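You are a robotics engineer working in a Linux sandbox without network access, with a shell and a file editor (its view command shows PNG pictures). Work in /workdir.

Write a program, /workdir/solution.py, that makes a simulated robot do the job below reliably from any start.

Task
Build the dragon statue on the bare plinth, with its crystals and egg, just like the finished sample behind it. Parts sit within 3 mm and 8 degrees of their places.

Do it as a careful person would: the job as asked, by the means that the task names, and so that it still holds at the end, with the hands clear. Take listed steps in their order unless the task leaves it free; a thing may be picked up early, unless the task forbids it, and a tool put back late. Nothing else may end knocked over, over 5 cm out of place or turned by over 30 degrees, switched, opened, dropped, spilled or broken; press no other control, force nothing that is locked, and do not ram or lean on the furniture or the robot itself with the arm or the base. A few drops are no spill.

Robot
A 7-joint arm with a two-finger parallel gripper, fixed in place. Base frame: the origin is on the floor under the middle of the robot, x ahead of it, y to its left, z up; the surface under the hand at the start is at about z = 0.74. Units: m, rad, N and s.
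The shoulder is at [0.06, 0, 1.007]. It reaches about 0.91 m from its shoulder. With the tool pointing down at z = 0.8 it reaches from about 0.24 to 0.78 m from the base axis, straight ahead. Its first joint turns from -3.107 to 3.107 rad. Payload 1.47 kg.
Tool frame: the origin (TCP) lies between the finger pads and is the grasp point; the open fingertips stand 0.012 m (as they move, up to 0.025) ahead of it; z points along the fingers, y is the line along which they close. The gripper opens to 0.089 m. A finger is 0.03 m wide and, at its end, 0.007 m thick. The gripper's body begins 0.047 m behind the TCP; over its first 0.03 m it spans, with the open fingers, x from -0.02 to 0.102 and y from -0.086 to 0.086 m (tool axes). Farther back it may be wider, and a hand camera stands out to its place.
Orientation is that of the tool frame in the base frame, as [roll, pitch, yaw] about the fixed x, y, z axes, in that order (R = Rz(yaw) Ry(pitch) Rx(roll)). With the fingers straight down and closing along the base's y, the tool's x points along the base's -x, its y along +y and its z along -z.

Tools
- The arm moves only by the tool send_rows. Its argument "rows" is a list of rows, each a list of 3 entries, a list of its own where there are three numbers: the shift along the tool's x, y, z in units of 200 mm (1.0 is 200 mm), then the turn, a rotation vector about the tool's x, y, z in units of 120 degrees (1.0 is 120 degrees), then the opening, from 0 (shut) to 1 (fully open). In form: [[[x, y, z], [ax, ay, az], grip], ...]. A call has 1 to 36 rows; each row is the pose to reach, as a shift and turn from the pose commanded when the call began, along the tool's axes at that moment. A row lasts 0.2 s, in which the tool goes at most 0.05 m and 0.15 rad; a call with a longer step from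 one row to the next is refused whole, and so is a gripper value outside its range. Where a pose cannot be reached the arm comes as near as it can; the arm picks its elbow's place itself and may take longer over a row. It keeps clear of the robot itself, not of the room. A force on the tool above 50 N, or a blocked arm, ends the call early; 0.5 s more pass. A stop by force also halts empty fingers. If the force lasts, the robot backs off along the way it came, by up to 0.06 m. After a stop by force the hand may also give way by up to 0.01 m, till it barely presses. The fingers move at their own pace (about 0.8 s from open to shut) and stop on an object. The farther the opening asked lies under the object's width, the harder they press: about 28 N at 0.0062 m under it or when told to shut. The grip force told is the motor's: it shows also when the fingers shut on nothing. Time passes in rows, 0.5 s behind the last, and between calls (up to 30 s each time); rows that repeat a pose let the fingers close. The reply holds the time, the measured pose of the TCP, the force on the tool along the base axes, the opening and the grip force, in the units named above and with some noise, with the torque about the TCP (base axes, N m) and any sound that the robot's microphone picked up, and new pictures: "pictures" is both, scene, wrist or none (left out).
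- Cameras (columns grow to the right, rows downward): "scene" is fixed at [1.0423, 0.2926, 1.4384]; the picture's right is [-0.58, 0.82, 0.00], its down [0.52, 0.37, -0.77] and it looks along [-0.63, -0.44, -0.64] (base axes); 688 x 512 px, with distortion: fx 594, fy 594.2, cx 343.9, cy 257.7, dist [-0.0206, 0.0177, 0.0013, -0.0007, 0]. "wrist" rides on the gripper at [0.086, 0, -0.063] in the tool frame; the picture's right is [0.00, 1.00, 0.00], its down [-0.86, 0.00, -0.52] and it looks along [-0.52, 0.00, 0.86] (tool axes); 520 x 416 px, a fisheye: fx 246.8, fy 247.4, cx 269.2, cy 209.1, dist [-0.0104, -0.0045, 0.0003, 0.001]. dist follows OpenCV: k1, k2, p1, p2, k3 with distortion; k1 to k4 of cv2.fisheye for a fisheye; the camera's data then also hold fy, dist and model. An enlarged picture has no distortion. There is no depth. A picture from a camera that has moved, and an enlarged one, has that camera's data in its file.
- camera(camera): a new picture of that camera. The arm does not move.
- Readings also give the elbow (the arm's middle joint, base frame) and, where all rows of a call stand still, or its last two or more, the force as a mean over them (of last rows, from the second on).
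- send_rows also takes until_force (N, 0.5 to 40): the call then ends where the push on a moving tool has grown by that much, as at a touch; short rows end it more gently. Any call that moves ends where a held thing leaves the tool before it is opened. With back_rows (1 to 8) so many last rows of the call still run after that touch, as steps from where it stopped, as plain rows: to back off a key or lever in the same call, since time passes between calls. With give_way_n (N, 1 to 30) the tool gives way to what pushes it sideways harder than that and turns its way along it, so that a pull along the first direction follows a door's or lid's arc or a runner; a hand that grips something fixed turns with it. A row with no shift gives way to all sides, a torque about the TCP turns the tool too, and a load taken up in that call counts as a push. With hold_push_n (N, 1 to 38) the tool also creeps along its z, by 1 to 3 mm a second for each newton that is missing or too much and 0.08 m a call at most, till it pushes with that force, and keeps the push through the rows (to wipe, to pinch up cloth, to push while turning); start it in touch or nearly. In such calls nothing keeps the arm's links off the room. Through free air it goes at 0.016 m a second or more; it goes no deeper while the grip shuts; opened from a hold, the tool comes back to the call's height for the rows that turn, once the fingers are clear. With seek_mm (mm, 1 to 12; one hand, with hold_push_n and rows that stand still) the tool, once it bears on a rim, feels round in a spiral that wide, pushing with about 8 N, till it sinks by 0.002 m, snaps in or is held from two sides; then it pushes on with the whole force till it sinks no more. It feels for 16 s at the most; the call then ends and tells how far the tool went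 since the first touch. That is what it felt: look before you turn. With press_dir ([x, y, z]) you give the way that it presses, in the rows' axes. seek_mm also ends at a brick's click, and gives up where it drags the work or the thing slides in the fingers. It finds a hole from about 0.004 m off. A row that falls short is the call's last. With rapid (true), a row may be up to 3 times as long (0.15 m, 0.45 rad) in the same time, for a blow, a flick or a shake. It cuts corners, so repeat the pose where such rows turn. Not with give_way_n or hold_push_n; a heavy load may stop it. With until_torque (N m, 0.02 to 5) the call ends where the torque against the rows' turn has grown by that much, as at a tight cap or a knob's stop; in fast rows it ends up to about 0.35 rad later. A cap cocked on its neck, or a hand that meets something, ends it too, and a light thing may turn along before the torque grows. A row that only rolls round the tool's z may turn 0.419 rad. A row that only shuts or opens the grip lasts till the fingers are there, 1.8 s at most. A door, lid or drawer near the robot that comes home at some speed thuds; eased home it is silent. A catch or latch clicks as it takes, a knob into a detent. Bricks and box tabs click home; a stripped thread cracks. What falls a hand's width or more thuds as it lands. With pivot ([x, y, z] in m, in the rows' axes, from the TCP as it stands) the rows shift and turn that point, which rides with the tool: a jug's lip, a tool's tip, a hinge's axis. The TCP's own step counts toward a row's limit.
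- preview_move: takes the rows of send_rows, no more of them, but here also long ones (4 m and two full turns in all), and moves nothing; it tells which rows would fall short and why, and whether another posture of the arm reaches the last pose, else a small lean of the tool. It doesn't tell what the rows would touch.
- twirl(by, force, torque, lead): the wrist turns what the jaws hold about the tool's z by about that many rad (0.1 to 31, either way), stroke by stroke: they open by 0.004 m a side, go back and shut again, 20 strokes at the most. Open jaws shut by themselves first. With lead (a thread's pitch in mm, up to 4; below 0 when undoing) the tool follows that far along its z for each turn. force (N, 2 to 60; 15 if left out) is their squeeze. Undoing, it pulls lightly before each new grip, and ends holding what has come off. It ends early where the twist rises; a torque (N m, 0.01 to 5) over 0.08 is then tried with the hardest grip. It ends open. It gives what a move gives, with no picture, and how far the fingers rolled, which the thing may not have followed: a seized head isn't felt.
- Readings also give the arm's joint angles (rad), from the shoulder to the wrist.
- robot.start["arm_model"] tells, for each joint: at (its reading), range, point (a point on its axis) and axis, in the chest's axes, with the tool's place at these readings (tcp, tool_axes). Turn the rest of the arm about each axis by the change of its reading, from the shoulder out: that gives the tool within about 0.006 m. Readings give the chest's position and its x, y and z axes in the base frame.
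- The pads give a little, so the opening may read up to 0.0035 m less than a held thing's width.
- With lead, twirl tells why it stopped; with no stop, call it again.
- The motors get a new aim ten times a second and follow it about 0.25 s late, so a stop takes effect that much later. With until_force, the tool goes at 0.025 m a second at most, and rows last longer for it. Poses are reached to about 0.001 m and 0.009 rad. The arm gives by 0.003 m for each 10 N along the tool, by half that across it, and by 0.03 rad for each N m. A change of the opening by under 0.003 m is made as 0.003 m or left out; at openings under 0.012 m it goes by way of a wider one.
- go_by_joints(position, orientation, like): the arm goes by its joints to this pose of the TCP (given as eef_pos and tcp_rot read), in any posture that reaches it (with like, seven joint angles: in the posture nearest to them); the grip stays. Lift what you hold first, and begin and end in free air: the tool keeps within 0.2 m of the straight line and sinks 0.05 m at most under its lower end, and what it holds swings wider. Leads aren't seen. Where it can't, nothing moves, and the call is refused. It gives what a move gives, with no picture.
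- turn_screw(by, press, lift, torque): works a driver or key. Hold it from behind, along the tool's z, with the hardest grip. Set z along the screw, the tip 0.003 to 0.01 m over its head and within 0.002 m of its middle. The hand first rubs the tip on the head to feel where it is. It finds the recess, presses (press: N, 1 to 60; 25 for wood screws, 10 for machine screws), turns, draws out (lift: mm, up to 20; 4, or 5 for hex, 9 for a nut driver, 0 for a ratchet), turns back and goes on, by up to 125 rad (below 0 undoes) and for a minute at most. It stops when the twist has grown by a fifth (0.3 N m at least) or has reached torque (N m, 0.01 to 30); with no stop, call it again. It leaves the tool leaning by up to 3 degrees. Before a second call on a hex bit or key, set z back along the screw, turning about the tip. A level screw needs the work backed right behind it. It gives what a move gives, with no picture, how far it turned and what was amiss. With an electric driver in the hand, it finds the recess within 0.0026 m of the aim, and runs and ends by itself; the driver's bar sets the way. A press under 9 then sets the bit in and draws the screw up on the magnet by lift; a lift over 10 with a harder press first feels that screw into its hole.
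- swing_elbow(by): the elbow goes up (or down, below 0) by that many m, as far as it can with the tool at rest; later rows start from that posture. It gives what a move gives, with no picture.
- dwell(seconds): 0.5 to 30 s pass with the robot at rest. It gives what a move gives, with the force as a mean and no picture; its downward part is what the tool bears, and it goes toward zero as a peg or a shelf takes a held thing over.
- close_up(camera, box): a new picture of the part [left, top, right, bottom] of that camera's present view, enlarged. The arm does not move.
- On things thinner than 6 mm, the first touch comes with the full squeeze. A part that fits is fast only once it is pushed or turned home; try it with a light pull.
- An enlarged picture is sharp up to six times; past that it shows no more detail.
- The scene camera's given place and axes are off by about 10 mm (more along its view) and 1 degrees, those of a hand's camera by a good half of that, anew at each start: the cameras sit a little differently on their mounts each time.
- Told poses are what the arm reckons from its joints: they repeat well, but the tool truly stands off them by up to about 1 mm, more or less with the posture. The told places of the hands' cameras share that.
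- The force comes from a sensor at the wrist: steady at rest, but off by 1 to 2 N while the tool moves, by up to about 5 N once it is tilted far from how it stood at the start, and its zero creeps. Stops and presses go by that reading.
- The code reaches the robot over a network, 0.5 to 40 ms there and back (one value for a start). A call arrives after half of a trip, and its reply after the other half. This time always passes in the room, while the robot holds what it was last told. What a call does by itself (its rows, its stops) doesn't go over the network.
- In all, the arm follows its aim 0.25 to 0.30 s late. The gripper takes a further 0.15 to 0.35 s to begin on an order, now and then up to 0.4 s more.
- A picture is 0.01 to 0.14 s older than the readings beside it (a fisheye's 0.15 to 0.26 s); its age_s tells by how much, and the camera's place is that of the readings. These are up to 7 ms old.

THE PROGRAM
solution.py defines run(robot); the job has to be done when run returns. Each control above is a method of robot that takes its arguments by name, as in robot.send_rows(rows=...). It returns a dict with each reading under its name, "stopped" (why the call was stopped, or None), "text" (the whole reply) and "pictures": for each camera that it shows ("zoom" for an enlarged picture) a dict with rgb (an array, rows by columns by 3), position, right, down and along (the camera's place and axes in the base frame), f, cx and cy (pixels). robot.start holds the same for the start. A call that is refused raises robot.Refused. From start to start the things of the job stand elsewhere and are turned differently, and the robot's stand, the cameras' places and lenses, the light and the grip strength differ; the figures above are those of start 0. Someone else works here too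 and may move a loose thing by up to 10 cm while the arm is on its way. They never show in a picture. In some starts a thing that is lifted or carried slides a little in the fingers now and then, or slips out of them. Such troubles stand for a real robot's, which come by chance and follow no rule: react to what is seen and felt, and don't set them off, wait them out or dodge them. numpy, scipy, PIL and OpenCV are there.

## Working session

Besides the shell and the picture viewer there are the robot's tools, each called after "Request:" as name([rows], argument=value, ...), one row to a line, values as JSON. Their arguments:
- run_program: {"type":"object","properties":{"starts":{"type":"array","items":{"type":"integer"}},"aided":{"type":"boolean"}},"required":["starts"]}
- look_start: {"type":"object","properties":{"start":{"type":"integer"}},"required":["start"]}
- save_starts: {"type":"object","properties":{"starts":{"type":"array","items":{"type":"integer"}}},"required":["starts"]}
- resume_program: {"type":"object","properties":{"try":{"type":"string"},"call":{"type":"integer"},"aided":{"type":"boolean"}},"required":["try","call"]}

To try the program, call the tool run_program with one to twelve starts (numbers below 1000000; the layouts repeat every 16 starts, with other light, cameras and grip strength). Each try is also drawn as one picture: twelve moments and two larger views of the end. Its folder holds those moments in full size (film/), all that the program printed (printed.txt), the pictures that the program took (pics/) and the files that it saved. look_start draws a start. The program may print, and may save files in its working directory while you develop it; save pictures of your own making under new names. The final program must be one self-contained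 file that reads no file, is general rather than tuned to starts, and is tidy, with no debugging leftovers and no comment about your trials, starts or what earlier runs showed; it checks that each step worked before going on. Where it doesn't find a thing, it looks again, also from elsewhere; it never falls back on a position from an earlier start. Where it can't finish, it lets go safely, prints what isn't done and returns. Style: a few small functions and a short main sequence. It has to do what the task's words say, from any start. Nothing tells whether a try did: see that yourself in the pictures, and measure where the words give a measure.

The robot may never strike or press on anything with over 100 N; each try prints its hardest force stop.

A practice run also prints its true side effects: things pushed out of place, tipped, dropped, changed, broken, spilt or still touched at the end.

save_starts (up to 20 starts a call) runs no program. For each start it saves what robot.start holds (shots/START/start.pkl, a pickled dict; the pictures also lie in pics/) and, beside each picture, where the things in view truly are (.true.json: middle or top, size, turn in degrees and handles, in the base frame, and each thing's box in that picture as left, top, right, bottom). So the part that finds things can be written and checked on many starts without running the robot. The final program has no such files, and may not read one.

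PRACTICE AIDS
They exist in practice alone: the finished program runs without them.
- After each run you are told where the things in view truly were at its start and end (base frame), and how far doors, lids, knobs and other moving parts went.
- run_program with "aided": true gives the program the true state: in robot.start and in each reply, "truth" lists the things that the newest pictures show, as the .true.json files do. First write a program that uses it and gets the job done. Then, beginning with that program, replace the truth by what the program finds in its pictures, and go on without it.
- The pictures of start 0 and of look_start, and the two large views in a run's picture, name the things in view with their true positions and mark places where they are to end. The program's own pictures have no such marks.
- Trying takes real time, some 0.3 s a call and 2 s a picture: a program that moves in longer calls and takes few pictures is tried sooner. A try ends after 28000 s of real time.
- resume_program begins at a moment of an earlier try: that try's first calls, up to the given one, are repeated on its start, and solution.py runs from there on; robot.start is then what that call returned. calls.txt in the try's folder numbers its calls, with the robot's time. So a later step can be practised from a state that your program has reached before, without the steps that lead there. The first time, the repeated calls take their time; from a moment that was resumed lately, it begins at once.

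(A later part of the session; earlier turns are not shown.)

```bash
cd /workdir && wc -l src/*.py && cat src/a_geom.py src/b_kit.py
```

```text
   74 src/a_geom.py
  133 src/b_kit.py
  189 src/bb_scene.py
   76 src/c_pic.py
   74 src/d_plinth.py
  114 src/e_fit.py
  148 src/f_arm.py
  199 src/g_find.py
  201 src/h_plan.py
  133 src/i_hand.py
   55 src/j_job.py
 1396 total
"""Builds the dragon statue: finds the plinth and the parts with the hand camera, then plugs in one part after another."""
from dataclasses import dataclass, replace
from functools import cache, cached_property

import cv2
import numpy as np
from scipy import ndimage
from scipy.optimize import least_squares, linear_sum_assignment
from scipy.spatial import ConvexHull, cKDTree
from scipy.spatial.transform import Rotation

MM = 0.001
DEG = np.pi / 180
UP = np.array([0.0, 0.0, 1.0])
inv, norm = np.linalg.inv, np.linalg.norm


class Trouble(Exception):
    """A step that cannot be done."""


# ---------------------------------------------------------------- poses (4 x 4 matrices)

def pose(at=(0, 0, 0), turn=(0, 0, 0)):
    T = np.zeros((*np.broadcast(at, turn).shape[:-1], 4, 4))
    T[..., :3, :3], T[..., :3, 3], T[..., 3, 3] = Rotation.from_rotvec(turn).as_matrix(), at, 1
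    return T


def upright(at, yaw):
    return pose(at, yaw * UP)


def shifted(T, by):
    return pose(by) @ T


def at_height(T, z):
    return shifted(T, (z - T[2, 3]) * UP)


def apply(T, points):
    return np.asarray(points) @ T[:3, :3].T + T[:3, 3]


def turn_of(T):
    return Rotation.from_matrix(T[:3, :3]).as_rotvec()


def apart(A, B):
    """The distance and the angle between two poses."""
    return norm(A[:3, 3] - B[:3, 3]), norm(turn_of(inv(A) @ B))


def halfway(A, B):
    return A @ pose((inv(A) @ B)[:3, 3] / 2, turn_of(inv(A) @ B) / 2)


def tilt_of(T):
    return np.arccos(np.clip(T[..., 2, 2], -1, 1))


def heading(T):
    return np.arctan2(T[1, 0], T[0, 0])


def wrap(angle):
    return (angle + np.pi) % (2 * np.pi) - np.pi


def unit(v):
    return v / np.maximum(norm(v, axis=-1, keepdims=True), 1e-12)


# ---------------------------------------------------------------- the kit (mm; x to the dragon's front, origin at the peg's root)

PLINTH_TOP = (206, 132)
PLINTH_SIZE = (214, 140, 28)
STAND_SIZE = (44, 44, 18)
BOARD_SIZE, BOARD_MIDDLE = (680, 320, 16), (0, 20)
WING_SWEEP = 148 * DEG
GLOBE = np.array([[np.cos(a) * np.cos(b), np.sin(a) * np.cos(b), np.sin(b)]
                  for a in np.arange(0, 360, 15) * DEG for b in np.arange(-90, 91, 15) * DEG]).round(6)


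def hull(*nodes, roundness=1):
    """One convex piece around nodes (x, y, z, radius or three radii); roundness 0 makes the nodes boxes."""
    return [np.vstack([[x, y, z] + np.sign(GLOBE) * abs(GLOBE) ** roundness * r for x, y, z, r in nodes]) * MM]


def loft(*nodes, roundness=1):
    return [hull(*ends, roundness=roundness)[0] for ends in zip(nodes, nodes[1:])]


def lathe(*rings, roundness=1):
    return hull(*[(0, 0, z, (r, r, 0)) for z, r in rings], roundness=roundness)


def paired(pieces):
    return pieces + [piece * [1, -1, 1] for piece in pieces]


def tail_shape():
    skin = lathe((0, 9.7), (5, 10.3)) + loft(
        (8.8, 0.3, 12.7, 10.0), (-7.0, 0.6, 12.5, 9.0), (-16.1, 5.0, 13.1, 8.6), (-24.1, 11.8, 16.3, 7.4),
        (-26.9, 20.6, 22.0, 6.4), (-26.3, 31.3, 31.2, 5.2), (-17.9, 39.5, 44.5, 3.5))
    return skin + hull((-22.5, 44.2, 47.9, 0), (-20.5, 35.7, 49.8, 0), (-12.9, 33.9, 45.8, 0), (-12.4, 45.4, 42.4, 0), (-7.2, 45.1, 61.8, 0)), []


def body_shape():
    trunk = loft((-12.4, 0, 3, (24.3, 22.2, 0)), (-11.1, 0, 15, (33.2, 24.9, 0)), (-7.5, 0, 30, (29.7, 24.9, 0)), (-0.8, 0, 40, (29.3, 22.9, 0)),
                 (2.5, 0, 50, (28.3, 21.8, 0)), (6.0, 0, 62, (32.4, 24.4, 0)), (6.8, 0, 74, (28.8, 21.9, 0)), roundness=0.8)
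    legs = (loft((24.2, 17.1, 44.1, 7.0), (31.8, 19.2, 26.0, 5.4), (37.3, 17.3, 9.2, 5.0))
            + loft((-21.8, 22.0, 22.6, 8.2), (-5.7, 23.8, 20.8, 8.0), (-13.8, 26.5, 5.9, 4.5), (5.7, 26.8, 5.6, 4.4)))
    belly = loft((20, 0, 10, (3, 11, 2)), (28, 0, 40, (3, 11, 2)), (35, 0, 60, (3, 11, 2)), (34, 0, 72, (3, 11, 2)), roundness=0.3)
    spines = loft((-45, 0, 14, (4, 2, 2)), (-30, 0, 50, (4, 2, 2)), (-23, 0, 72, (4, 2, 2)))
    claws = hull((44, 17, 3, (5, 5, 3))) + hull((14, 26, 4, (6, 5, 3)))
    return trunk + paired(legs), belly + spines + paired(claws)


def neck_shape():
    skin = loft(*[(x, 0, z, (13.0 - z / 50 * 3.0, 11.6 - z / 50 * 2.4, 0)) for x, z in [(0.8, 0), (-0.1, 12), (2.0, 25), (6.1, 38), (8.8, 50)]], roundness=0.8)
    plates = loft((11, 0, 5, (2, 7, 2)), (11, 0, 22, (2, 7, 2)), (16, 0, 45, (2, 7, 2)), roundness=0.3)
    return skin, plates + loft((-14, 0, 7, (4, 2, 2)), (-13, 0, 22, (4, 2, 2)), (-5, 0, 46, (4, 2, 2)))


def head_shape():
    skull = hull((-11.0, 0, 14.7, (0, 7.5, 7.3)), (-4, 0, 16.1, (0, 9.5, 9.7)), (4, 0, 14.4, (0, 12.2, 13.2)), (12, 0, 16.5, (0, 9.7, 9.1)),
                 (31.9, 0, 13.3, (0, 4.2, 4.4)))
    horns = loft((-3, 8, 19, 3.5), (-11, 13, 27, 3), (-17, 15, 36, 2), (-21, 14, 44, 1))
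    return skull + lathe((0, 9.1), (6, 9.6)) + hull((7.7, 0, 5.9, 5.0), (23.8, 0, -0.4, 2.7)), paired(horns + hull((9, 10, 19, 3)))


def wing_shape(side):
    elbow = (10.6, 0, 71.8)
    tips = [(86.8, 0, 99.4), (92.7, 0, 60.6), (69.0, 0, 29.3), (33.8, 0, 14.8)]
    rim = [tips[0], (78.2, 0, 86.0), (81.6, 0, 70.9), tips[1], (76.5, 0, 54.5), (67.6, 0, 42.2), tips[2], (50.3, 0, 31.4), (38.8, 0, 25.0), tips[3], (3, 0, 14.8)]
    arm = lathe((0, 6.7), (7.1, 7.0)) + loft((0, 0, 7, 5.5), (-0.0, 0, 30, 5.8), (3.8, 0, 52, 5.2), (11.5, 0, 70.9, 4.8))
    ribs = [hull((*elbow, 3.9), (*tip, 2.1))[0] for tip in tips]
    web = [hull(*[(*corner, (0, 2.4, 0)) for corner in (elbow, *edge)])[0] for edge in zip(rim, rim[1:])]
    claw = hull((11, 0, 75, 2), (10, 0, 84, 0.5))
    return [[apply(upright((0, 0, 0), side * WING_SWEEP), piece) for piece in group] for group in (arm + ribs + web, claw)]


def egg_shape():
    return lathe((0, 7.4), (4, 10.8), (9, 12.3), (15, 12.5), (21, 11.3), (26, 9.7), (31, 6.2), (33.2, 2.3)), []


def crystal_shape(height):
    return lathe((0, 8.1), (height - 15.9, 9.6), (height, 0), roundness=0), []


@dataclass
class Part:
    """A part: where it plugs in, its peg, where the pads hold it, and its shape (skin in its own colour, and trim)."""
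    name: str
    colour: str
    parent: str
    socket: tuple
    peg_width: float
    peg_length: float
    grip: tuple
    shape: tuple
    grip_yaw: float = 0
    symmetry: int = 1

    def __post_init__(self):
        half = self.peg_width / 2
        peg = lathe((0, half), (2.5 - self.peg_length, half), (-self.peg_length, half - 1.5), roundness=0)
        self.skin, self.trim = ([piece[ConvexHull(piece).vertices] for piece in group] for group in (self.shape[0] + peg, self.shape[1]))
        self.corners = np.vstack(self.skin + self.trim)
        self.middle = (self.corners.min(0) + self.corners.max(0)) / 2
        self.radius = norm(self.corners - self.middle, axis=1).max()
        self.inside, self.surface = sample_solid(self.skin + self.trim)
        self.centre_of_mass = self.inside.mean(0)


def lattice(low, high, pitch):
    return np.stack(np.meshgrid(*[np.arange(a, b + 1e-9, step) for a, b, step in np.broadcast(low, high, pitch)], indexing="ij"), axis=-1)


def sample_solid(pieces, pitch=2.5 * MM):
    """Points inside a union of convex pieces, and points on its surface."""
    corners = np.vstack(pieces)
    grid = lattice(corners.min(0) - pitch / 2, corners.max(0) + pitch, pitch).reshape(-1, 3)
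    height, normal = np.ones(len(grid)), np.zeros_like(grid)
    for piece in pieces:
        faces = ConvexHull(piece).equations
        near = np.flatnonzero(((grid > piece.min(0) - pitch) & (grid < piece.max(0) + pitch)).all(1))
        above = grid[near] @ faces[:, :3].T + faces[:, 3]
        closer = above.max(1) < height[near]
        height[near[closer]], normal[near[closer]] = above.max(1)[closer], faces[above.argmax(1)[closer], :3]
    return grid[height < 0], (grid - height[:, None] * normal)[abs(height) < pitch / 2]


KIT = {part.name: part for part in [
    Part("tail", "red", "plinth", (-66, -10, 0), 10, 14.5, (11, 0, 21.5), tail_shape(), -3 * DEG),
    Part("egg", "gold", "plinth", (12, 46, 0), 8, 12, (0, 0, 22), egg_shape(), symmetry=4),
    Part("short crystal", "green", "plinth", (78, 38, 0), 8, 12, (0, 0, 23), crystal_shape(40), symmetry=4),
    Part("tall crystal", "blue", "plinth", (78, -38, 0), 8, 12, (0, 0, 32), crystal_shape(62), symmetry=4),
    Part("body", "red", "plinth", (0, -10, 0), 16, 15, (6, 0, 60), body_shape()),
    Part("neck", "red", "body", (21, 0, 74), 10, 13, (4, 0, 32), neck_shape()),
    Part("right wing", "red", "body", (-5, -12, 74), 8, 13, (-11, -7, 54), wing_shape(-1), -WING_SWEEP),
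    Part("left wing", "red", "body", (-5, 12, 74), 8, 13, (-11, 7, 54), wing_shape(1), WING_SWEEP),
    Part("head", "red", "neck", (8, 0, 50), 8, 12, (9, 0, 22.5), head_shape())]}
```

```bash
cd /workdir && cat src/bb_scene.py src/c_pic.py
```

```text
# ---------------------------------------------------------------- the hand and what is in its way

SHOULDER = np.array([0.06, 0.0, 1.007])
REACH, WRIST_BEHIND, WRIST_ASIDE = 0.637, 0.247, 0.076
MAX_OPENING, MAX_ROLL, MAX_LEAN = 0.089, 2.7, 56 * DEG
CELL, MAP = 3 * MM, 400


def hand(at, yaw, tilt=0.0):
    """A pose of the tool, pointing down but for a tilt about the line along which it closes."""
    return upright(at, yaw) @ pose(turn=(0, -tilt, 0)) @ pose(turn=(np.pi, 0, 0))


def lean_of(T):
    """The turn that takes straight down to the tool's direction."""
    return unit(np.cross(-UP, T[:3, 2])) * np.arccos(np.clip(-T[2, 2], -1, 1))


def yaw_of(T):
    """The tool's heading with its lean taken out."""
    x, y = (T[..., k, 0] * (1 - T[..., 2, 2]) + T[..., k, 2] * T[..., 2, 0] for k in (0, 1))
    return np.arctan2(y, x)


def bearing(T):
    return np.arctan2(T[..., 1, 3], T[..., 0, 3] - SHOULDER[0])


def roll_of(T):
    """About the angle of the arm's last joint."""
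    return wrap(bearing(T) - yaw_of(T))


def wrist_of(T):
    along = T[..., :3, 2]
    behind = T[..., :3, 3] - WRIST_BEHIND * along
    return behind + WRIST_ASIDE * unit(np.cross(np.cross(along, SHOULDER - behind), along))


def spare_reach(T):
    return REACH - norm(wrist_of(T) - SHOULDER, axis=-1)


def within_reach(T):
    """The pose, leaned outward if the arm is too short for it."""
    T, outward = T.copy(), pose(turn=0.005 * np.array([np.sin(bearing(T)), -np.cos(bearing(T)), 0]))
    for _ in range(200):
        if spare_reach(T) >= 0:
            break
        T[:3, :3] = outward[:3, :3] @ T[:3, :3]
    return T


def fingertip(opening):
    """How far the fingertips stand ahead of the TCP: they swing on links, and so draw back as they open."""
    return np.sqrt((55 * MM) ** 2 - (opening / 2 - 8.6 * MM) ** 2) - 30 * MM


def gripper_boxes(opening):
    """The hand as boxes (lower and upper corner) in the tool frame; those on the side of +y come first."""
    w, tip = opening / 2 / MM, fingertip(opening) / MM
    half = np.array([[-15, w, tip - 10, 15, w + 9, tip], [-15, w, -15, 15, w + 16, tip - 10], [-16, w, -22, 16, w + 20, -15],
                     [-18, w, -32, 18, w + 28, -22], [-19, 12, -62, 19, min(w + 54, 88), -32], [-20, 0, -75, 20, 54, -47],
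                     [-40, 0, -200, 40, 54, -65], [66, -24, -100, 104, 24, -47], [20, 0, -120, 70, 24, -65],
                     [-66, 0, -135, 0, 26, -80]]).reshape(-1, 2, 3) * MM
    return np.vstack([half, np.sort(half * [1, -1, 1], axis=1)])


def box_corners(boxes):
    return boxes[:, np.array(list(np.ndindex(2, 2, 2))), [0, 1, 2]].reshape(-1, 3)


@cache
def hand_points(opening):
    """Points about 12 mm apart on the outside of the hand."""
    boxes = gripper_boxes(opening)
    points = np.vstack([lattice(low, high, (high - low) / np.ceil((high - low) / 0.012)).reshape(-1, 3) for low, high in boxes])
    inside = (points > boxes[:, :1] + [MM, -MM, -MM]) & (points < boxes[:, 1:] - MM)
    return points[~inside.all(2).any(0)].astype(np.float32)


def box_gap(points, boxes):
    """The least distance between points and boxes, below 0 inside, up to 3 cm."""
    points, (low, high) = points.T.copy(), boxes.transpose(1, 0, 2)[..., None]
    points = points.compress(((points > low.min(0) - 0.03) & (points < high.max(0) + 0.03)).all(0), axis=1)
    gaps = np.maximum(low - points, points - high)
    return (norm(np.maximum(gaps, 0), axis=1) + np.minimum(gaps.max(1), 0)).min(initial=0.03)


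def hand_clearance(T, opening, points):
    local = apply(inv(T), points)
    local[:, 1] = abs(local[:, 1])
    return box_gap(local, gripper_boxes(opening)[:10])


def block_under(T, size):
    return T, np.array([[[-0.5, -0.5, -1], [0.5, 0.5, 0]]]) * size * MM


def block_top(T, box):
    return apply(T, lattice(box[0, 0] * [1, 1, 0], box[0, 1], 2 * MM)[:, :, 0])


def block_rim(T, box):
    top = block_top(T, box)
    return np.vstack([top[0], top[-1], top[:, 0], top[:, -1]])


@dataclass(frozen=True)
class Scene:
    """The floor's height, the parts' poses by name, the blocks as (pose, box) by name, and points on other things."""
    floor: float
    poses: dict
    blocks: dict
    clutter: np.ndarray

    @property
    def plinth(self):
        return self.blocks["plinth"][0]

    def home(self, part):
        """The pose in which the part belongs."""
        return (self.plinth if part.parent == "plinth" else self.home(KIT[part.parent])) @ pose(np.array(part.socket) * MM)

    def seated(self, part):
        """Whether the part sits in its place, as far as it was seen."""
        if part.name not in self.poses:
            return False
        off = inv(self.home(part)) @ self.poses[part.name]
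        angle = tilt_of(off) if part.symmetry == 4 else norm(turn_of(off))
        return abs(off[2, 3]) < 2.5 * MM and norm(off[:3, 3]) < 3.5 * MM and angle < 7.5 * DEG

    def without(self, name):
        return replace(self, poses={other: T for other, T in self.poses.items() if other != name})

    def with_part(self, name, T):
        return replace(self, poses={**self.poses, name: T})

    def with_block(self, name, T, size=STAND_SIZE):
        return replace(self, blocks={**self.blocks, name: block_under(T, size)})

    def with_clutter(self, *clouds):
        return replace(self, clutter=np.vstack([self.clutter, *clouds]))

    @cached_property
    def things(self):
        return np.vstack([self.clutter, *(apply(T, KIT[name].surface) for name, T in self.poses.items())])

    @cached_property
    def points(self):
        return np.vstack([self.things, *(block_rim(*block) for block in self.blocks.values())])

    @cached_property
    def tree(self):
        return cKDTree(self.points)

    @cached_property
    def relief(self):
        """How high things stand, as a map with its middle at the base and cells of CELL."""
        tops = np.vstack([self.things, *(block_top(*block).reshape(-1, 3) for block in self.blocks.values())])
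        heights = np.full((2 * MAP, 2 * MAP), self.floor, np.float32)
        np.maximum.at(heights, tuple(np.clip(tops[:, 1::-1] / CELL + MAP, 0, 2 * MAP - 1).round().astype(int).T), tops[:, 2])
        return heights

    def headroom(self, poses, points, spread=0):
        """For each of many poses, how high each of the points stands over the relief, widened by so many cells."""
        x, y, z = ((poses[:, k, :3] @ points.T + poses[:, k, 3:]).astype(np.float32) for k in range(3))
        return z - cv2.remap(cv2.dilate(self.relief, np.ones((2 * spread + 1,) * 2)), x / CELL + MAP, y / CELL + MAP, cv2.INTER_NEAREST)

    def open_to(self, tools, openings):
        """Roughly, for many poses at once, whether the hand can come down to them."""
        clear, steps = np.zeros(len(tools), bool), np.round(openings / (4 * MM))
        for step in np.unique(steps):
            clear[steps == step] = self.headroom(tools[steps == step].astype(np.float32), hand_points(step * 4 * MM), 1).min(1) > 0
        return clear

    def ground_gap(self, points):
        """How near the points come to the floor and to the blocks, up to 3 cm."""
        return min([points[:, 2].min() - self.floor, *(box_gap(apply(inv(T), points), box) for T, box in self.blocks.values())])

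    def gap(self, points):
        return min(self.ground_gap(points), self.tree.query(points, distance_upper_bound=0.03)[0].min())

    def clearance(self, T, opening, load=None):
        """How near the hand and the wrist come to anything, and the points that the hand carries, up to 3 cm."""
        return min(self.ground_gap(apply(T, box_corners(gripper_boxes(opening)))), hand_clearance(T, opening, self.points),
                   self.tree.query(wrist_of(T))[0] - 0.06, np.inf if load is None else self.gap(apply(T, load)))


# ---------------------------------------------------------------- pictures

DARK = 0.4


class Picture:
    """A picture of the hand camera; `mount` corrects the camera's told place and `gains` its colour cast."""

    def __init__(self, data, tcp, opening, mount, gains=1):
        self.lens, self.tcp, self.opening, self.mount = data, tcp, opening, mount
        self.rgb = cv2.GaussianBlur((data["rgb"] * gains).astype(np.float32), (0, 0), 0.8)
        axes = np.column_stack([data["right"], data["down"], data["along"]])
        self.told = pose(data["position"], Rotation.from_matrix(axes).as_rotvec())

    @property
    def camera(self):
        return self.told @ self.mount

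    @property
    def eye(self):
        return self.camera[:3, 3]

    def project(self, points):
        return pixels(self.lens, apply(inv(self.camera), points)).astype(np.float32)

    def sample(self, points):
        """The colours at a 2-D array of points; NaN outside the picture."""
        return cv2.remap(self.rgb, self.project(points), None, cv2.INTER_LINEAR, borderValue=(np.nan,) * 3)


def pixels(lens, q):
    """Where points given in the camera's axes show in its picture."""
    if lens.get("model") == "fisheye":
        off = np.maximum(norm(q[..., :2], axis=-1, keepdims=True), 1e-9)
        angle = np.arctan2(off, q[..., 2:])
        flat = q[..., :2] / off * angle * np.polyval([*lens["dist"][::-1], 1], angle ** 2)
    else:
        flat = q[..., :2] / np.maximum(q[..., 2:], 5 * MM)
    return flat * [lens["f"], lens.get("fy", lens["f"])] + [lens["cx"], lens["cy"]]


def tint(rgb, colour):
    """How much the pixels have this colour: about 0 for grey, 0.5 for the colour in full."""
    r, g, b = np.moveaxis(rgb, -1, 0)
    rg, rb, gb = ((more - less) / (more + less + 12) for more, less in ((r, g), (r, b), (g, b)))
    return np.minimum(*{"red": (rg, rb + 0.1), "green": (-rg, gb + 0.25), "blue": (-rb, 0.25 - rg), "gold": (gb, 0.7 - rg)}[colour])


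def find_edges(picture, points, across, reach, colour=None):
    """Seeks an edge from each point along `across`: where the colour or the dark ends, or else the sharpest change.

    Returns the points found and which of them are clear."""
    steps = np.linspace(-reach, reach, 33)
    lines = points[:, None] + steps[:, None] * across[:, None]
    along = unit(np.cross(across, points - picture.eye))[:, None]
    rgb = sum(picture.sample(lines + side * MM * along) for side in (-0.5, 0, 0.5)) / 3
    blur = max(1.5, 0.3 * MM / (steps[1] - steps[0]))

    def slope(values):
        return np.nan_to_num(ndimage.gaussian_filter1d(values, blur, axis=1, order=1, mode="nearest")) * blur * 2.5

    if colour:
        rise = DARK * np.maximum(slope(np.log(rgb.max(2) + 25)), 0) - slope(tint(rgb, colour))
    else:
        rise = norm(slope(rgb), axis=2) / (np.nan_to_num(rgb).mean((1, 2))[:, None] + 20)
    best = np.clip((rise * (1 - 0.4 * (steps / reach) ** 2)).argmax(1), 1, len(steps) - 2)
    before, peak, after = (rise[np.arange(len(best)), best + k] for k in (-1, 0, 1))
    fine = np.clip(0.5 * (before - after) / np.minimum(before - 2 * peak + after, -1e-9), -1, 1)
    return points + (steps[best] + fine * (steps[1] - steps[0]))[:, None] * across, peak > 0.07


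def soften(miss, scale):
    """Residuals for least squares in which outliers weigh little."""
    return np.sign(miss) * np.sqrt(np.log1p((miss / scale) ** 2))
```

```bash
cd /workdir && cat src/d_plinth.py src/e_fit.py
```

```text
# ---------------------------------------------------------------- the plinth

def square_edges(x, y, length, width, count):
    """Points on the sides of a level rectangle (mm), and their tangents."""
    tangents = np.repeat([[0, 1, 0], [-1, 0, 0], [0, -1, 0], [1, 0, 0]], count, axis=0)
    along = np.tile(np.linspace(-0.3, 0.3, count), 4)[:, None]
    return ((np.cross(tangents, UP) / 2 + tangents * along) * [length, width, 0] + [x, y, 0]) * MM, tangents


def plinth_sockets(filled=()):
    return [(*part.socket[:2], part.peg_width + 0.3) for part in KIT.values() if part.parent == "plinth" and part.name not in filled]


def match_plinth(picture, centre, span, yaws, pitch):
    """The best match of the bare plinth's top within `span` of `centre`: its score and its pose."""
    def grid(half):
        ticks = np.arange(-round(half / pitch), round(half / pitch) + 1) * pitch
        return np.stack([*np.meshgrid(ticks, ticks), np.zeros((len(ticks),) * 2)], axis=-1)

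    def detail(image):
        return image - 0.8 * cv2.GaussianBlur(image, (0, 0), 10 * MM / pitch)

    view = detail(np.log(np.nan_to_num(picture.sample(grid(span + 0.14) + centre).mean(2), nan=60) + 20))
    best = (-1, None)
    for yaw in yaws:
        flat = apply(upright((0, 0, 0), -yaw), grid(0.14))[..., :2] / MM
        top = (abs(flat) < np.array(PLINTH_TOP) / 2).all(2).astype(np.float32)
        for x, y, size in plinth_sockets():
            top[(abs(flat - [x, y]) < size / 2).all(2)] = -0.5
        _, score, _, at = cv2.minMaxLoc(cv2.matchTemplate(view, detail(top), cv2.TM_CCOEFF_NORMED))
        if score > best[0]:
            best = (score, upright(centre + [at[0] * pitch - span, at[1] * pitch - span, 0], yaw))
    return best


def calibrate(pictures, guess, filled=()):
    """Fits the plinth's pose to its edges, and the camera's mount too while it is bare; also tells the share of edges that agree."""
    edges = [square_edges(0, 0, *PLINTH_TOP, 9)] + [square_edges(x, y, size, size, 3) for x, y, size in plinth_sockets(filled)]
    points, tangents = (np.vstack(group) for group in zip(*edges))
    yaws = heading(guess) + np.arange(-4, 4.1, 1) * DEG
    seen = [match_plinth(picture, guess[:3, 3], 0.03, yaws, 1 * MM)[1] for picture in pictures]

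    def unpack(x):
        return guess @ upright(x[:3], x[3]), pictures[0].mount if filled else pose(x[4:7], x[7:])

    def trace(picture, T, reach):
        placed = apply(T, points)
        found, clear = find_edges(picture, placed, unit(np.cross(tangents @ T[:3, :3].T, placed - picture.eye)), reach)
        return apply(inv(picture.camera), found), clear

    def errors(x):
        plinth, mount = unpack(x)
        cameras = [inv(plinth) @ picture.told @ mount for picture in pictures]
        return np.array([(unit(np.cross(tangents, ray @ C[:3, :3].T)) * (C[:3, 3] - points)).sum(1) for C, ray in zip(cameras, rays)])

    x = np.zeros(10)
    for reach in (4 * MM, 2 * MM, 1.2 * MM):
        rays, clear = map(np.array, zip(*[trace(picture, T, reach) for picture, T in zip(pictures, seen)]))
        for scale in (10 * MM, reach / 5):
            x = least_squares(lambda x: soften(errors(x)[clear], scale), x, x_scale=0.01).x
        plinth, mount = unpack(x)
        seen = [plinth] * len(pictures)
        for picture in pictures:
            picture.mount = mount
    return plinth, mount, (clear & (abs(errors(x)) < 0.6 * MM)).mean()


def colour_gains(pictures, plinth):
    """The gains that make the plinth's top grey."""
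    top = apply(plinth, lattice((-0.09, -0.05, 0), (0.09, 0.05, 0), 0.01)[:, :, 0])
    grey = np.nanmedian([picture.sample(top) for picture in pictures], axis=(0, 1, 2))
    return grey.mean() / grey


# ---------------------------------------------------------------- fitting a part's outline to pictures

def hidden(picture, points, scene):
    """Which points show against the hand or lie behind a block."""
    behind = np.zeros(len(points), bool)
    for (T, boxes), depth in [((picture.tcp, gripper_boxes(picture.opening)), np.inf), *((block, 1) for block in scene.blocks.values())]:
        eye = apply(inv(T), picture.eye)
        hits = (boxes[:, :, None] - eye) / (apply(inv(T), points) - eye + 1e-12)
        enter, leave = hits.min(1).max(2), hits.max(1).min(2)
        behind |= ((0 < enter) & (enter < np.minimum(leave, depth))).any(0)
    return behind


class Sketch:
    """A small flat view from an eye toward a point, in which parts are drawn."""

    def __init__(self, eye, centre, radius, size):
        self.camera = pose(eye, Rotation.align_vectors([unit(centre - eye)], [UP])[0].as_rotvec())
        self.lens = {"f": size / 2 * norm(centre - eye) / radius, "cx": size / 2, "cy": size / 2}
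        self.mask = np.zeros((size, size), np.uint8)

    def flat(self, points):
        return pixels(self.lens, apply(inv(self.camera), points)).astype(np.float32)

    def draw(self, points, value=1):
        """Fills the convex hull of the points, and returns its corners in turn."""
        u = self.flat(points)
        ring = cv2.convexHull(u, returnPoints=False)[:, 0]
        cv2.fillConvexPoly(self.mask, (u[ring] * 8).astype(np.int32), value, shift=3)
        return ring

    def draw_parts(self, poses, value=1):
        for name, T in poses.items():
            part = KIT[name]
            u = self.flat(apply(T, part.corners[::7]))
            if (u.max(0) > 0).all() and (u.min(0) < len(self.mask)).all():
                for piece in part.skin + part.trim:
                    self.draw(apply(T, piece), value)

    def covered(self, points):
        u = np.clip(self.flat(points).round().astype(int), 0, len(self.mask) - 1)
        return self.mask[u[:, 1], u[:, 0]] > 0


def outline(part, T, picture, scene, margin):
    """Points on the part's visible outline and the outward directions there; `margin` is kept from other parts."""
    sketch = Sketch(picture.eye, apply(T, part.middle), 1.5 * part.radius + margin, 600)
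    points, tangents = [], []
    for piece in part.skin:
        piece = apply(T, piece)
        ring = piece[sketch.draw(piece)]
        sides = np.roll(ring, -1, axis=0) - ring
        lengths = norm(np.cross(sides, unit(ring - picture.eye)), axis=1)
        ticks = np.arange(0, lengths.sum(), 1.5 * MM)
        k = np.searchsorted(lengths.cumsum(), ticks, side="right")
        points.append(ring[k] + sides[k] * (1 - (lengths.cumsum()[k] - ticks) / lengths[k])[:, None])
        tangents.append(sides[k])
    for piece in part.trim:
        sketch.draw(apply(T, piece))
    sketch.draw_parts(scene.poses)
    points = np.vstack(points)
    across = unit(np.cross(np.vstack(tangents), points - picture.eye))
    keep = np.isfinite(picture.sample(points[None])[0, :, 0])
    for out in (0.8 * MM, margin):
        keep &= ~sketch.covered(points + out * across)
    for out in (-1 * MM, margin):
        keep &= ~hidden(picture, points + out * across, scene)
    return points[keep], across[keep]


def socket_rims(part, T, picture, scene):
    """Points on the visible rims of the part's sockets, and the directions across them."""
    points, tangents = np.zeros((2, 0, 3))
    for child in KIT.values():
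        if child.parent == part.name and unit(apply(inv(T), picture.eye) - np.array(child.socket) * MM)[2] > 0.3:
            rim, along = square_edges(*child.socket[:2], *[child.peg_width + 0.3] * 2, 4)
            points, tangents = np.vstack([points, apply(T, rim + child.socket[2] * MM * UP)]), np.vstack([tangents, along @ T[:3, :3].T])
    if not len(points):
        return points, tangents
    sketch = Sketch(picture.eye, apply(T, part.middle), 1.5 * part.radius, 200)
    sketch.draw_parts({name: P for name, P in scene.poses.items() if name != part.parent})
    keep = ~sketch.covered(points) & ~hidden(picture, points, scene) & np.isfinite(picture.sample(points[None])[0, :, 0])
    return points[keep], unit(np.cross(tangents, points - picture.eye))[keep]


def fit(part, guess, pictures, scene, slack=(30, 30, 30, 30, 30, 30), frame=None, reaches=(8, 5, 3, 2, 1.5)):
    """Refines a part's pose. It is likely to be off by `slack` (mm and degrees), along and about the axes of `frame`.

    Returns the pose and the share of the outline that agrees with the pictures."""
    frame = pose(apply(guess, part.middle)) if frame is None else frame
    scale = np.array(slack) * np.repeat([MM, DEG], 3)

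    def placed(x):
        return frame @ pose(*np.split(x * scale, 2)) @ inv(frame) @ guess

    def misses(x):
        return ((apply(placed(x), local) - found) * across).sum(1)

    x = np.zeros(6)
    for reach in np.array(reaches) * MM:
        edges = []
        for picture in pictures:
            for (points, across), colour in [(outline(part, placed(x), picture, scene, min(reach, 3 * MM)), part.colour),
                                             (socket_rims(part, placed(x), picture, scene), None)]:
                if len(points):
                    edges.append((points, across, *find_edges(picture, points, across, reach, colour)))
        if not edges:
            return guess, 0.0
        points, across, found, clear = map(np.concatenate, zip(*edges))
        local = apply(inv(placed(x)), points)
        x = least_squares(lambda x: np.r_[soften(misses(x)[clear], reach / 3), 3 * soften(x, 1)], x, max_nfev=12).x
    return placed(x), (clear & (abs(misses(x)) < 0.9 * MM)).sum() / (len(clear) + 10)
```

```bash
cd /workdir && cat src/f_arm.py src/g_find.py
```

```text
# ---------------------------------------------------------------- the arm

CAMERA_AT = np.array([0.086, 0, -0.063])
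SHORT = "the arm fell short"


def glide(start, goal, step, turn_step):
    """Poses from start to goal, turning the way round that the last joint can take."""
    spin = bearing(goal) - bearing(start) - roll_of(goal) + roll_of(start)
    shift, lean = goal[:3, 3] - start[:3, 3], lean_of(goal) - lean_of(start)
    count = int(np.ceil(max(norm(shift) / step, np.hypot(spin, norm(lean)) / turn_step, 1)))
    return [within_reach(pose(start[:3, 3] + k * shift, lean_of(start) + k * lean) @ hand((0, 0, 0), yaw_of(start) + k * spin))
            for k in np.arange(1, count + 1) / count]


class Arm:
    """Moves the robot by poses in the base frame; `aim` is the pose last commanded."""

    def __init__(self, robot):
        self.robot, self.width, self.mount, self.gains = robot, MAX_OPENING, np.eye(4), np.ones(3)
        self.note(robot.start)
        self.aim = self.tcp
        wrist = robot.start["pictures"]["wrist"]
        self.lens, self.seat = wrist, inv(self.tcp) @ Picture(wrist, self.tcp, self.opening, self.mount).told

    def note(self, reply):
        self.tcp = pose(reply["eef_pos"], Rotation.from_euler("xyz", reply["tcp_rot"]).as_rotvec())
        self.force, self.opening, self.joints = np.array(reply["ft_force"]), reply["opening"], reply["joint angles"]
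        return reply["stopped"]

    def send(self, path, **options):
        steps = [inv(self.aim) @ T for T in path]
        rows = [[(T[:3, 3] / 0.2).tolist(), (turn_of(T) / (120 * DEG)).tolist(), self.width / MAX_OPENING] for T in steps]
        reply = self.robot.send_rows(rows=rows, **options)
        stop = self.note(reply) or (SHORT if "out of reach" in reply["text"] else None)
        way, self.aim = unit(path[-1][:3, 3] - self.aim[:3, 3]), path[-1]
        if stop and "on the row's line" in stop:
            self.aim = shifted(self.aim, way * (way @ (self.tcp - self.aim)[:3, 3]))
        if stop and (apart(self.aim, self.tcp)[0] > 4 * MM or "on the row's line" not in stop):
            self.rest()
            self.aim = self.tcp
        return stop

    def follow(self, path, **options):
        """Goes through the poses; returns why it stopped on the way, if it did."""
        for k in range(0, len(path), 36):
            if stop := self.send(path[k:k + 36], **options):
                return stop
        return None

    def move(self, goal, step=0.035, **options):
        return self.follow(glide(self.aim, goal, step, 0.1), **options)

    def jump(self, goal):
        goal = within_reach(goal)
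        like = [bearing(goal), 0.2, 0.0, 1.7, 0.0, 1.24, np.clip(roll_of(goal), -3, 3)]
        try:
            stop = self.note(self.robot.go_by_joints(position=goal[:3, 3].tolist(), like=np.array(like).tolist(),
                                                     orientation=Rotation.from_matrix(goal[:3, :3]).as_euler("xyz").tolist()))
        except self.robot.Refused:
            return SHORT
        self.aim = self.tcp if stop else goal
        return stop

    def travel(self, goal, scene, load=None):
        """Goes up, across and down to the goal: low by rows where that works, else high by the joints."""
        ceiling = scene.points[:, 2].max() + 0.13 + (0 if load is None else norm(load, axis=1).max())
        twisted = abs(self.joints[2]) > 0.9 or abs(self.joints[6] - roll_of(self.aim)) > 1.2
        steep = max(norm(lean_of(self.aim)), norm(lean_of(goal))) > 32 * DEG and apart(self.aim, goal)[1] > 15 * DEG
        stop = SHORT if twisted or steep else self.follow(self.low_way(goal, scene, load, ceiling))
        if stop != SHORT:
            return stop
        return self.move(at_height(self.aim, max(ceiling, self.aim[2, 3]))) or self.jump(at_height(goal, max(ceiling, goal[2, 3]))) or self.move(goal)

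    def low_way(self, goal, scene, load, ceiling):
        """The poses on the lowest way to the goal that clears the scene."""
        steps = (0.04, 0.12) if load is None else (0.03, 0.08)
        for level in np.r_[np.arange(min(self.aim[2, 3], goal[2, 3]), ceiling, 0.015), ceiling]:
            start, end = (at_height(T, max(level, T[2, 3])) for T in (self.aim, goal))
            across = glide(start, end, *steps)
            if all(scene.clearance(T, max(self.width, self.opening), load) > 0.018 for T in across[:-1]):
                break
        return glide(self.aim, start, *steps) + across + glide(end, goal, *steps)

    def trim(self, goal):
        """Takes out the little by which the tool has come to rest beside the goal."""
        self.rest()
        self.move(shifted(self.aim, (goal - self.tcp)[:3, 3]))
        self.rest()

    def grip(self, width):
        self.width = float(np.clip(width, 0, MAX_OPENING))
        self.send([self.aim])

    def rest(self):
        self.note(self.robot.dwell(seconds=0.5))

    def photograph(self, centre=None, radius=None):
        """A picture of the hand camera at rest: the whole view, or enlarged round a ball."""
        self.rest()
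        box = None
        if centre is not None:
            local = apply(inv(self.tcp @ self.seat @ self.mount), centre)
            u = pixels(self.lens, local + radius * GLOBE)
            box = np.clip([u.min(0), u.max(0)], 0, self.lens["rgb"].shape[1::-1]).astype(int)
        if box is None or np.ptp(box, axis=0).min() < 30 or np.ptp(box, axis=0).max() > 330:
            data = self.robot.camera(camera="wrist")["pictures"]["wrist"]
        else:
            data = self.robot.close_up(camera="wrist", box=box.ravel().tolist())["pictures"]["zoom"]
        return Picture(data, self.tcp, self.opening, self.mount, self.gains)


def aimed(target, distance, yaw, tilt, pitch):
    """The pose of the tool in which the hand camera sees the target `pitch` off the fingers' direction."""
    turned = hand((0, 0, 0), yaw, tilt)
    return shifted(turned, target - apply(turned, CAMERA_AT + distance * np.array([-np.sin(pitch), 0, np.cos(pitch)])))


def viewpoints(target, scene, distance, count, worth=lambda T: 1):
    """Poses of the tool from which the hand camera sees the target from well-spread directions."""
    options = []
    for yaw in np.arange(0, 360, 30) * DEG:
        for tilt, pitch in np.radians([(0, 25), (15, 15), (-12, 33), (-25, 33), (28, 10)]):
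            for extra in (0, 0.04, 0.08):
                T = aimed(target, distance + extra, yaw, tilt, pitch)
                if spare_reach(T) > 0 and abs(roll_of(T)) < MAX_ROLL and scene.clearance(T, MAX_OPENING) > 0.025:
                    options.append((T, unit(target - apply(T, CAMERA_AT))))
                    break
    if len(options) < count:
        raise Trouble("there is no place to look from")
    poses, sights = map(np.array, zip(*options))
    values, spread, chosen = np.array([worth(T) for T in poses]), 1 + sights[:, 2] / 2, []
    for _ in range(count):
        chosen.append(np.argmax(values * spread))
        spread = norm(sights[:, None] - sights[chosen], axis=2).min(1)
    return list(poses[chosen])


def tour(arm, scene, poses, centre=None, radius=None):
    """Takes a picture from each of the poses, the nearest first."""
    pictures, arm.width = [], MAX_OPENING
    while poses:
        T = poses.pop(np.argmin([abs(roll_of(T) - roll_of(arm.aim)) + 3 * apart(T, arm.aim)[0] for T in poses]))
        if not arm.travel(T, scene):
            pictures.append(arm.photograph(centre, radius))
    return pictures


# ---------------------------------------------------------------- finding the plinth and the parts

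TABLE, STATUE_HEIGHT = 0.74, 0.21
SURE = 0.55
TINTS, UNSEEN = {"red": 0.32, "blue": 0.27, "green": 0.2, "gold": 0.3}, 255
SKY = Scene(TABLE + STATUE_HEIGHT, {}, {}, np.array([[0.5, 0, TABLE + STATUE_HEIGHT]]))


def seek_plinth(arm, centre, span, yaws, filled=()):
    """Looks for the plinth within `span` of a point and calibrates the hand camera on it; returns its pose, or None."""
    for picture in tour(arm, SKY, [aimed(centre, 0.4, np.arctan2(centre[1], centre[0]), 15 * DEG, 15 * DEG)]):
        _, guess = match_plinth(picture, centre, span, yaws, 3 * MM)
        pictures = tour(arm, SKY, viewpoints(guess[:3, 3], SKY, 0.3, 6), guess[:3, 3], 0.135)
        yaws = [yaw for yaw in yaws if abs(np.sin(yaw - heading(guess))) < 0.1]
        _, guess = max((match_plinth(view, guess[:3, 3], 0.03, yaws, 1.5 * MM) for view in pictures), key=lambda match: match[0])
        plinth, mount, share = calibrate(pictures, guess, filled)
        if share > SURE:
            arm.mount, arm.gains = mount, arm.gains * colour_gains(pictures, plinth)
            return plinth
    return None


def find_plinth(arm):
    """Looks over the table till the bare plinth is found."""
    for x, y in [(0.58, -0.1), (0.56, 0.2), (0.5, -0.4), (0.42, 0.0)]:
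        plinth = seek_plinth(arm, np.array([x, y, TABLE + (BOARD_SIZE[2] + PLINTH_SIZE[2]) * MM]), 0.24, np.arange(0, 360, 5) * DEG)
        if plinth is not None:
            return plinth
    raise Trouble("the bare plinth was not found")


def follow_plinth(arm, scene):
    """The scene with the plinth measured anew, in case it has moved, and with what sits on it."""
    filled = [name for name, part in KIT.items() if scene.seated(part)]
    plinth = seek_plinth(arm, scene.plinth[:3, 3], 0.12, heading(scene.plinth) + np.arange(-45, 46, 5) * DEG, filled)
    if plinth is None:
        return scene
    moved = {name: plinth @ inv(scene.plinth) @ scene.poses[name] for name in filled}
    return replace(scene, poses={**scene.poses, **moved}).with_block("plinth", plinth, PLINTH_SIZE)


def colour_map(picture, scene):
    """For each pixel the number of its colour in TINTS, counted from 1; 0 for none, UNSEEN for what is known already."""
    labels = np.max([number * (tint(picture.rgb, colour) > TINTS[colour]) for number, colour in enumerate(TINTS, 1)], axis=0).astype(np.uint8)
    known = np.zeros_like(labels)
    u = picture.project(scene.things).round().astype(int)
    u = u[((u >= 0) & (u < known.shape[::-1])).all(1)]
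    known[u[:, 1], u[:, 0]] = UNSEEN
    known[picture.rgb.max(2) < 4] = UNSEEN
    return np.maximum(cv2.dilate(labels, np.ones((2, 2))), cv2.dilate(known, np.ones((5, 5))))


def carve(pictures, scene, low, high, pitch):
    """The lumps of new things in a box of space, as (colour, points): places that show one colour from nearly all sides."""
    maps = [colour_map(picture, scene) for picture in pictures]
    heights = np.arange(low[2], high[2], pitch)
    floor = lattice(low, [*high[:2], low[2]], pitch)[:, :, 0]
    volume = np.zeros((len(heights), *floor.shape[:2]), np.uint8)
    for layer, z in zip(volume, heights - low[2]):
        votes = np.array([cv2.remap(labels, picture.project(floor + z * UP), None, cv2.INTER_NEAREST, borderValue=UNSEEN)
                          for picture, labels in zip(pictures, maps)])
        hits = np.array([(votes == number).sum(0) for number in range(1, len(TINTS) + 1)])
        likely = hits.max(0) >= np.maximum(3, (votes == 0).sum(0))
        against = (votes[:, likely] == 0) & ~np.array([hidden(picture, floor[likely] + z * UP, scene) for picture in pictures])
        layer[likely] = (1 + hits[:, likely].argmax(0)) * (hits[:, likely].max(0) > 3 * against.sum(0))
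    lumps = []
    for number, colour in enumerate(TINTS, 1):
        labels, count = ndimage.label(ndimage.binary_dilation(volume == number))
        lumps += [(colour, np.argwhere((labels == k) & (volume == number))[:, [1, 2, 0]] * pitch + low) for k in range(1, count + 1)]
    return [(colour, points) for colour, points in lumps if len(points) * pitch ** 3 > 1500 * MM ** 3]


def guesses(part, lump, turns):
    """Poses that put the part on the lump, one for each turn, and how badly each covers it."""
    own, seen = part.inside - part.centre_of_mass, lump - lump.mean(0)
    own_few, seen_few = (points[np.random.default_rng(0).choice(len(points), 120)] for points in (own, seen))
    costs = cKDTree(seen).query(own_few @ turns.transpose(0, 2, 1))[0].mean(1) + cKDTree(own).query(seen_few @ turns)[0].mean(1)
    poses = np.tile(np.eye(4), (len(turns), 1, 1))
    poses[:, :3, :3], poses[:, :3, 3] = turns, lump.mean(0) - turns @ part.centre_of_mass
    return poses, costs


def quarter_turns(T, count=4):
    return [T @ upright((0, 0, 0), k * 90 * DEG) for k in range(count)]


def best_fit(part, guesses, pictures, scene, **options):
    return max((fit(part, T, pictures, scene, **options) for T in guesses), key=lambda result: result[1])


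def overview(arm, plinth):
    """Pictures of the whole board and of what stands behind it, and the box of space that they cover."""
    pictures = []
    for x, y, count in [(-0.22, 0.02, 5), (0.22, 0.02, 5), (0.12, -0.22, 2)]:
        pictures += tour(arm, SKY, viewpoints(apply(plinth, [x, y, 0]), SKY, 0.3, count))
    box = apply(plinth, [[-0.42, -0.38, -0.024], [0.42, 0.22, 0.18]])
    return pictures, box.min(0), box.max(0)


def survey(arm, plinth):
    """The scene with each part on its stand, square to the plinth; what stands off the board is clutter."""
    board = plinth @ pose(np.array([*BOARD_MIDDLE, -PLINTH_SIZE[2]]) * MM)
    scene = Scene(board[2, 3] - BOARD_SIZE[2] * MM, {}, {}, np.zeros((0, 3)))
    scene = scene.with_block("board", board, BOARD_SIZE).with_block("plinth", plinth, PLINTH_SIZE)
    pictures, low, high = overview(arm, plinth)
    lumps, around = [], []
    for colour, lump in carve(pictures, scene, low, high, 4 * MM):
        on_board = (abs(apply(inv(board), lump.mean(0))[:2]) < np.array(BOARD_SIZE[:2]) / 2 * MM).all()
        (lumps if on_board else around).append((colour, lump))
    turns, parts = np.array(quarter_turns(plinth))[:, :3, :3], list(KIT.values())
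    costs = np.array([[guesses(part, lump, turns)[1].min() + (colour != part.colour) for colour, lump in lumps] for part in parts])
    for i, k in zip(*linear_sum_assignment(costs)):
        if costs[i, k] < 1:
            ways = [at_height(T, board[2, 3] + STAND_SIZE[2] * MM) for T in guesses(parts[i], lumps[k][1], turns[:4 // parts[i].symmetry])[0]]
            T, _ = best_fit(parts[i], ways, pictures, scene, slack=(20, 20, 1, 0, 0, 0), reaches=(6, 4, 3))
            scene = scene.with_part(parts[i].name, T).with_block(parts[i].name, T)
    return scene.with_clutter(*(lump[::3] for _, lump in around))


def refine_plinth(arm, scene):
    """The scene with the bare plinth measured from near by, which also calibrates the hand camera better."""
    centre = scene.plinth[:3, 3]
    plinth, mount, share = calibrate(tour(arm, scene, viewpoints(centre, scene, 0.19, 8), centre, 0.125), scene.plinth)
    if share < SURE:
        return follow_plinth(arm, scene)
    arm.mount = mount
    return scene.with_block("plinth", plinth, PLINTH_SIZE)


def in_view(points, eye, others):
    """The share of the points that show against no part."""
    centre = points.mean(0)
    sketch = Sketch(eye, centre, norm(points - centre, axis=1).max(), 60)
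    sketch.draw_parts(others.poses)
    return 1 - sketch.covered(points).mean()


def look_at(arm, others, points, count):
    """Close pictures of the thing that these points lie on."""
    scene, centre = others.with_clutter(points), (points.min(0) + points.max(0)) / 2
    radius = norm(points - centre, axis=1).max()
    poses = viewpoints(centre, scene, 0.15 + radius, count, lambda T: 0.1 + in_view(points[::5], apply(T, CAMERA_AT), others))
    return tour(arm, scene, poses, centre, radius + 0.012)


def locate(arm, others, part, guess):
    """Measures the part's pose, trying each way that its peg can sit; also tells the share of its outline that agrees."""
    pictures = look_at(arm, others, apply(guess, part.surface), 3)
    return best_fit(part, quarter_turns(guess, 4 // part.symmetry), pictures, others, slack=(20, 20, 20, 15, 15, 5))


def identify(arm, others, part, lump):
    """Measures the pose of a part that lies anyhow where the lump is; also tells the share of its outline that agrees."""
    pictures = look_at(arm, others, lump, 6)
    low, high = lump.min(0) - 0.015, lump.max(0) + 0.015
    finer = [points for colour, points in carve(pictures, others, low, high, 2.5 * MM) if colour == part.colour]
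    poses, costs = guesses(part, np.vstack(finer or [lump]), Rotation.random(4000, random_state=0).as_matrix())
    tried = []
    for T in poses[np.argsort(costs)]:
        if len(tried) < 30 and all(apart(T, other)[1] > 25 * DEG for other in tried):
            tried.append(T)
    rough = sorted((fit(part, T, pictures, others, reaches=(10, 7, 4)) for T in tried), key=lambda result: -result[1])
    return best_fit(part, [T for T, _ in rough[:6]], pictures, others, reaches=(6, 4, 3, 2, 1.5))


def search(arm, others, part, near):
    """Looks for a lost part, first near a point and then all over the board."""
    for everywhere in (False, True):
        if everywhere:
            pictures, low, high = overview(arm, others.plinth)
        else:
            centre = np.r_[near[:2], others.plinth[2, 3]]
            pictures, low, high = tour(arm, SKY, viewpoints(centre, SKY, 0.26, 6)), centre - 0.17, centre + 0.17
        lumps = [lump for colour, lump in carve(pictures, others, np.r_[low[:2], others.floor + 2 * MM], high, 4 * MM) if colour == part.colour]
        for lump in sorted(lumps, key=len, reverse=True)[:4]:
            T, share = identify(arm, others, part, lump)
            if share > SURE:
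                return T
    return None


def squared(scene, part, T):
    """The pose, set upright and square to the plinth if the part stands straight in its stand or its socket."""
    seats = [scene.home(part), scene.blocks.get(part.name, scene.blocks["plinth"])[0]]
    if tilt_of(T) > 4 * DEG or min(apart(T, seat)[0] for seat in seats) > 8 * MM:
        return T
    yaw = heading(scene.plinth) + np.round(wrap(heading(T) - heading(scene.plinth)) / (90 * DEG)) * 90 * DEG
    return upright(apply(T, part.centre_of_mass), yaw) @ pose(-part.centre_of_mass)


def find(arm, scene, part):
    """The scene with the part's pose measured anew, or without the part if it is nowhere to be found."""
    others, last = scene.without(part.name), scene.poses.get(part.name)
    T, share = (None, 0) if last is None else locate(arm, others, part, last)
    if share < SURE:
        T = search(arm, others, part, (arm.tcp if last is None else last)[:3, 3])
    return others if T is None else others.with_part(part.name, T)
```

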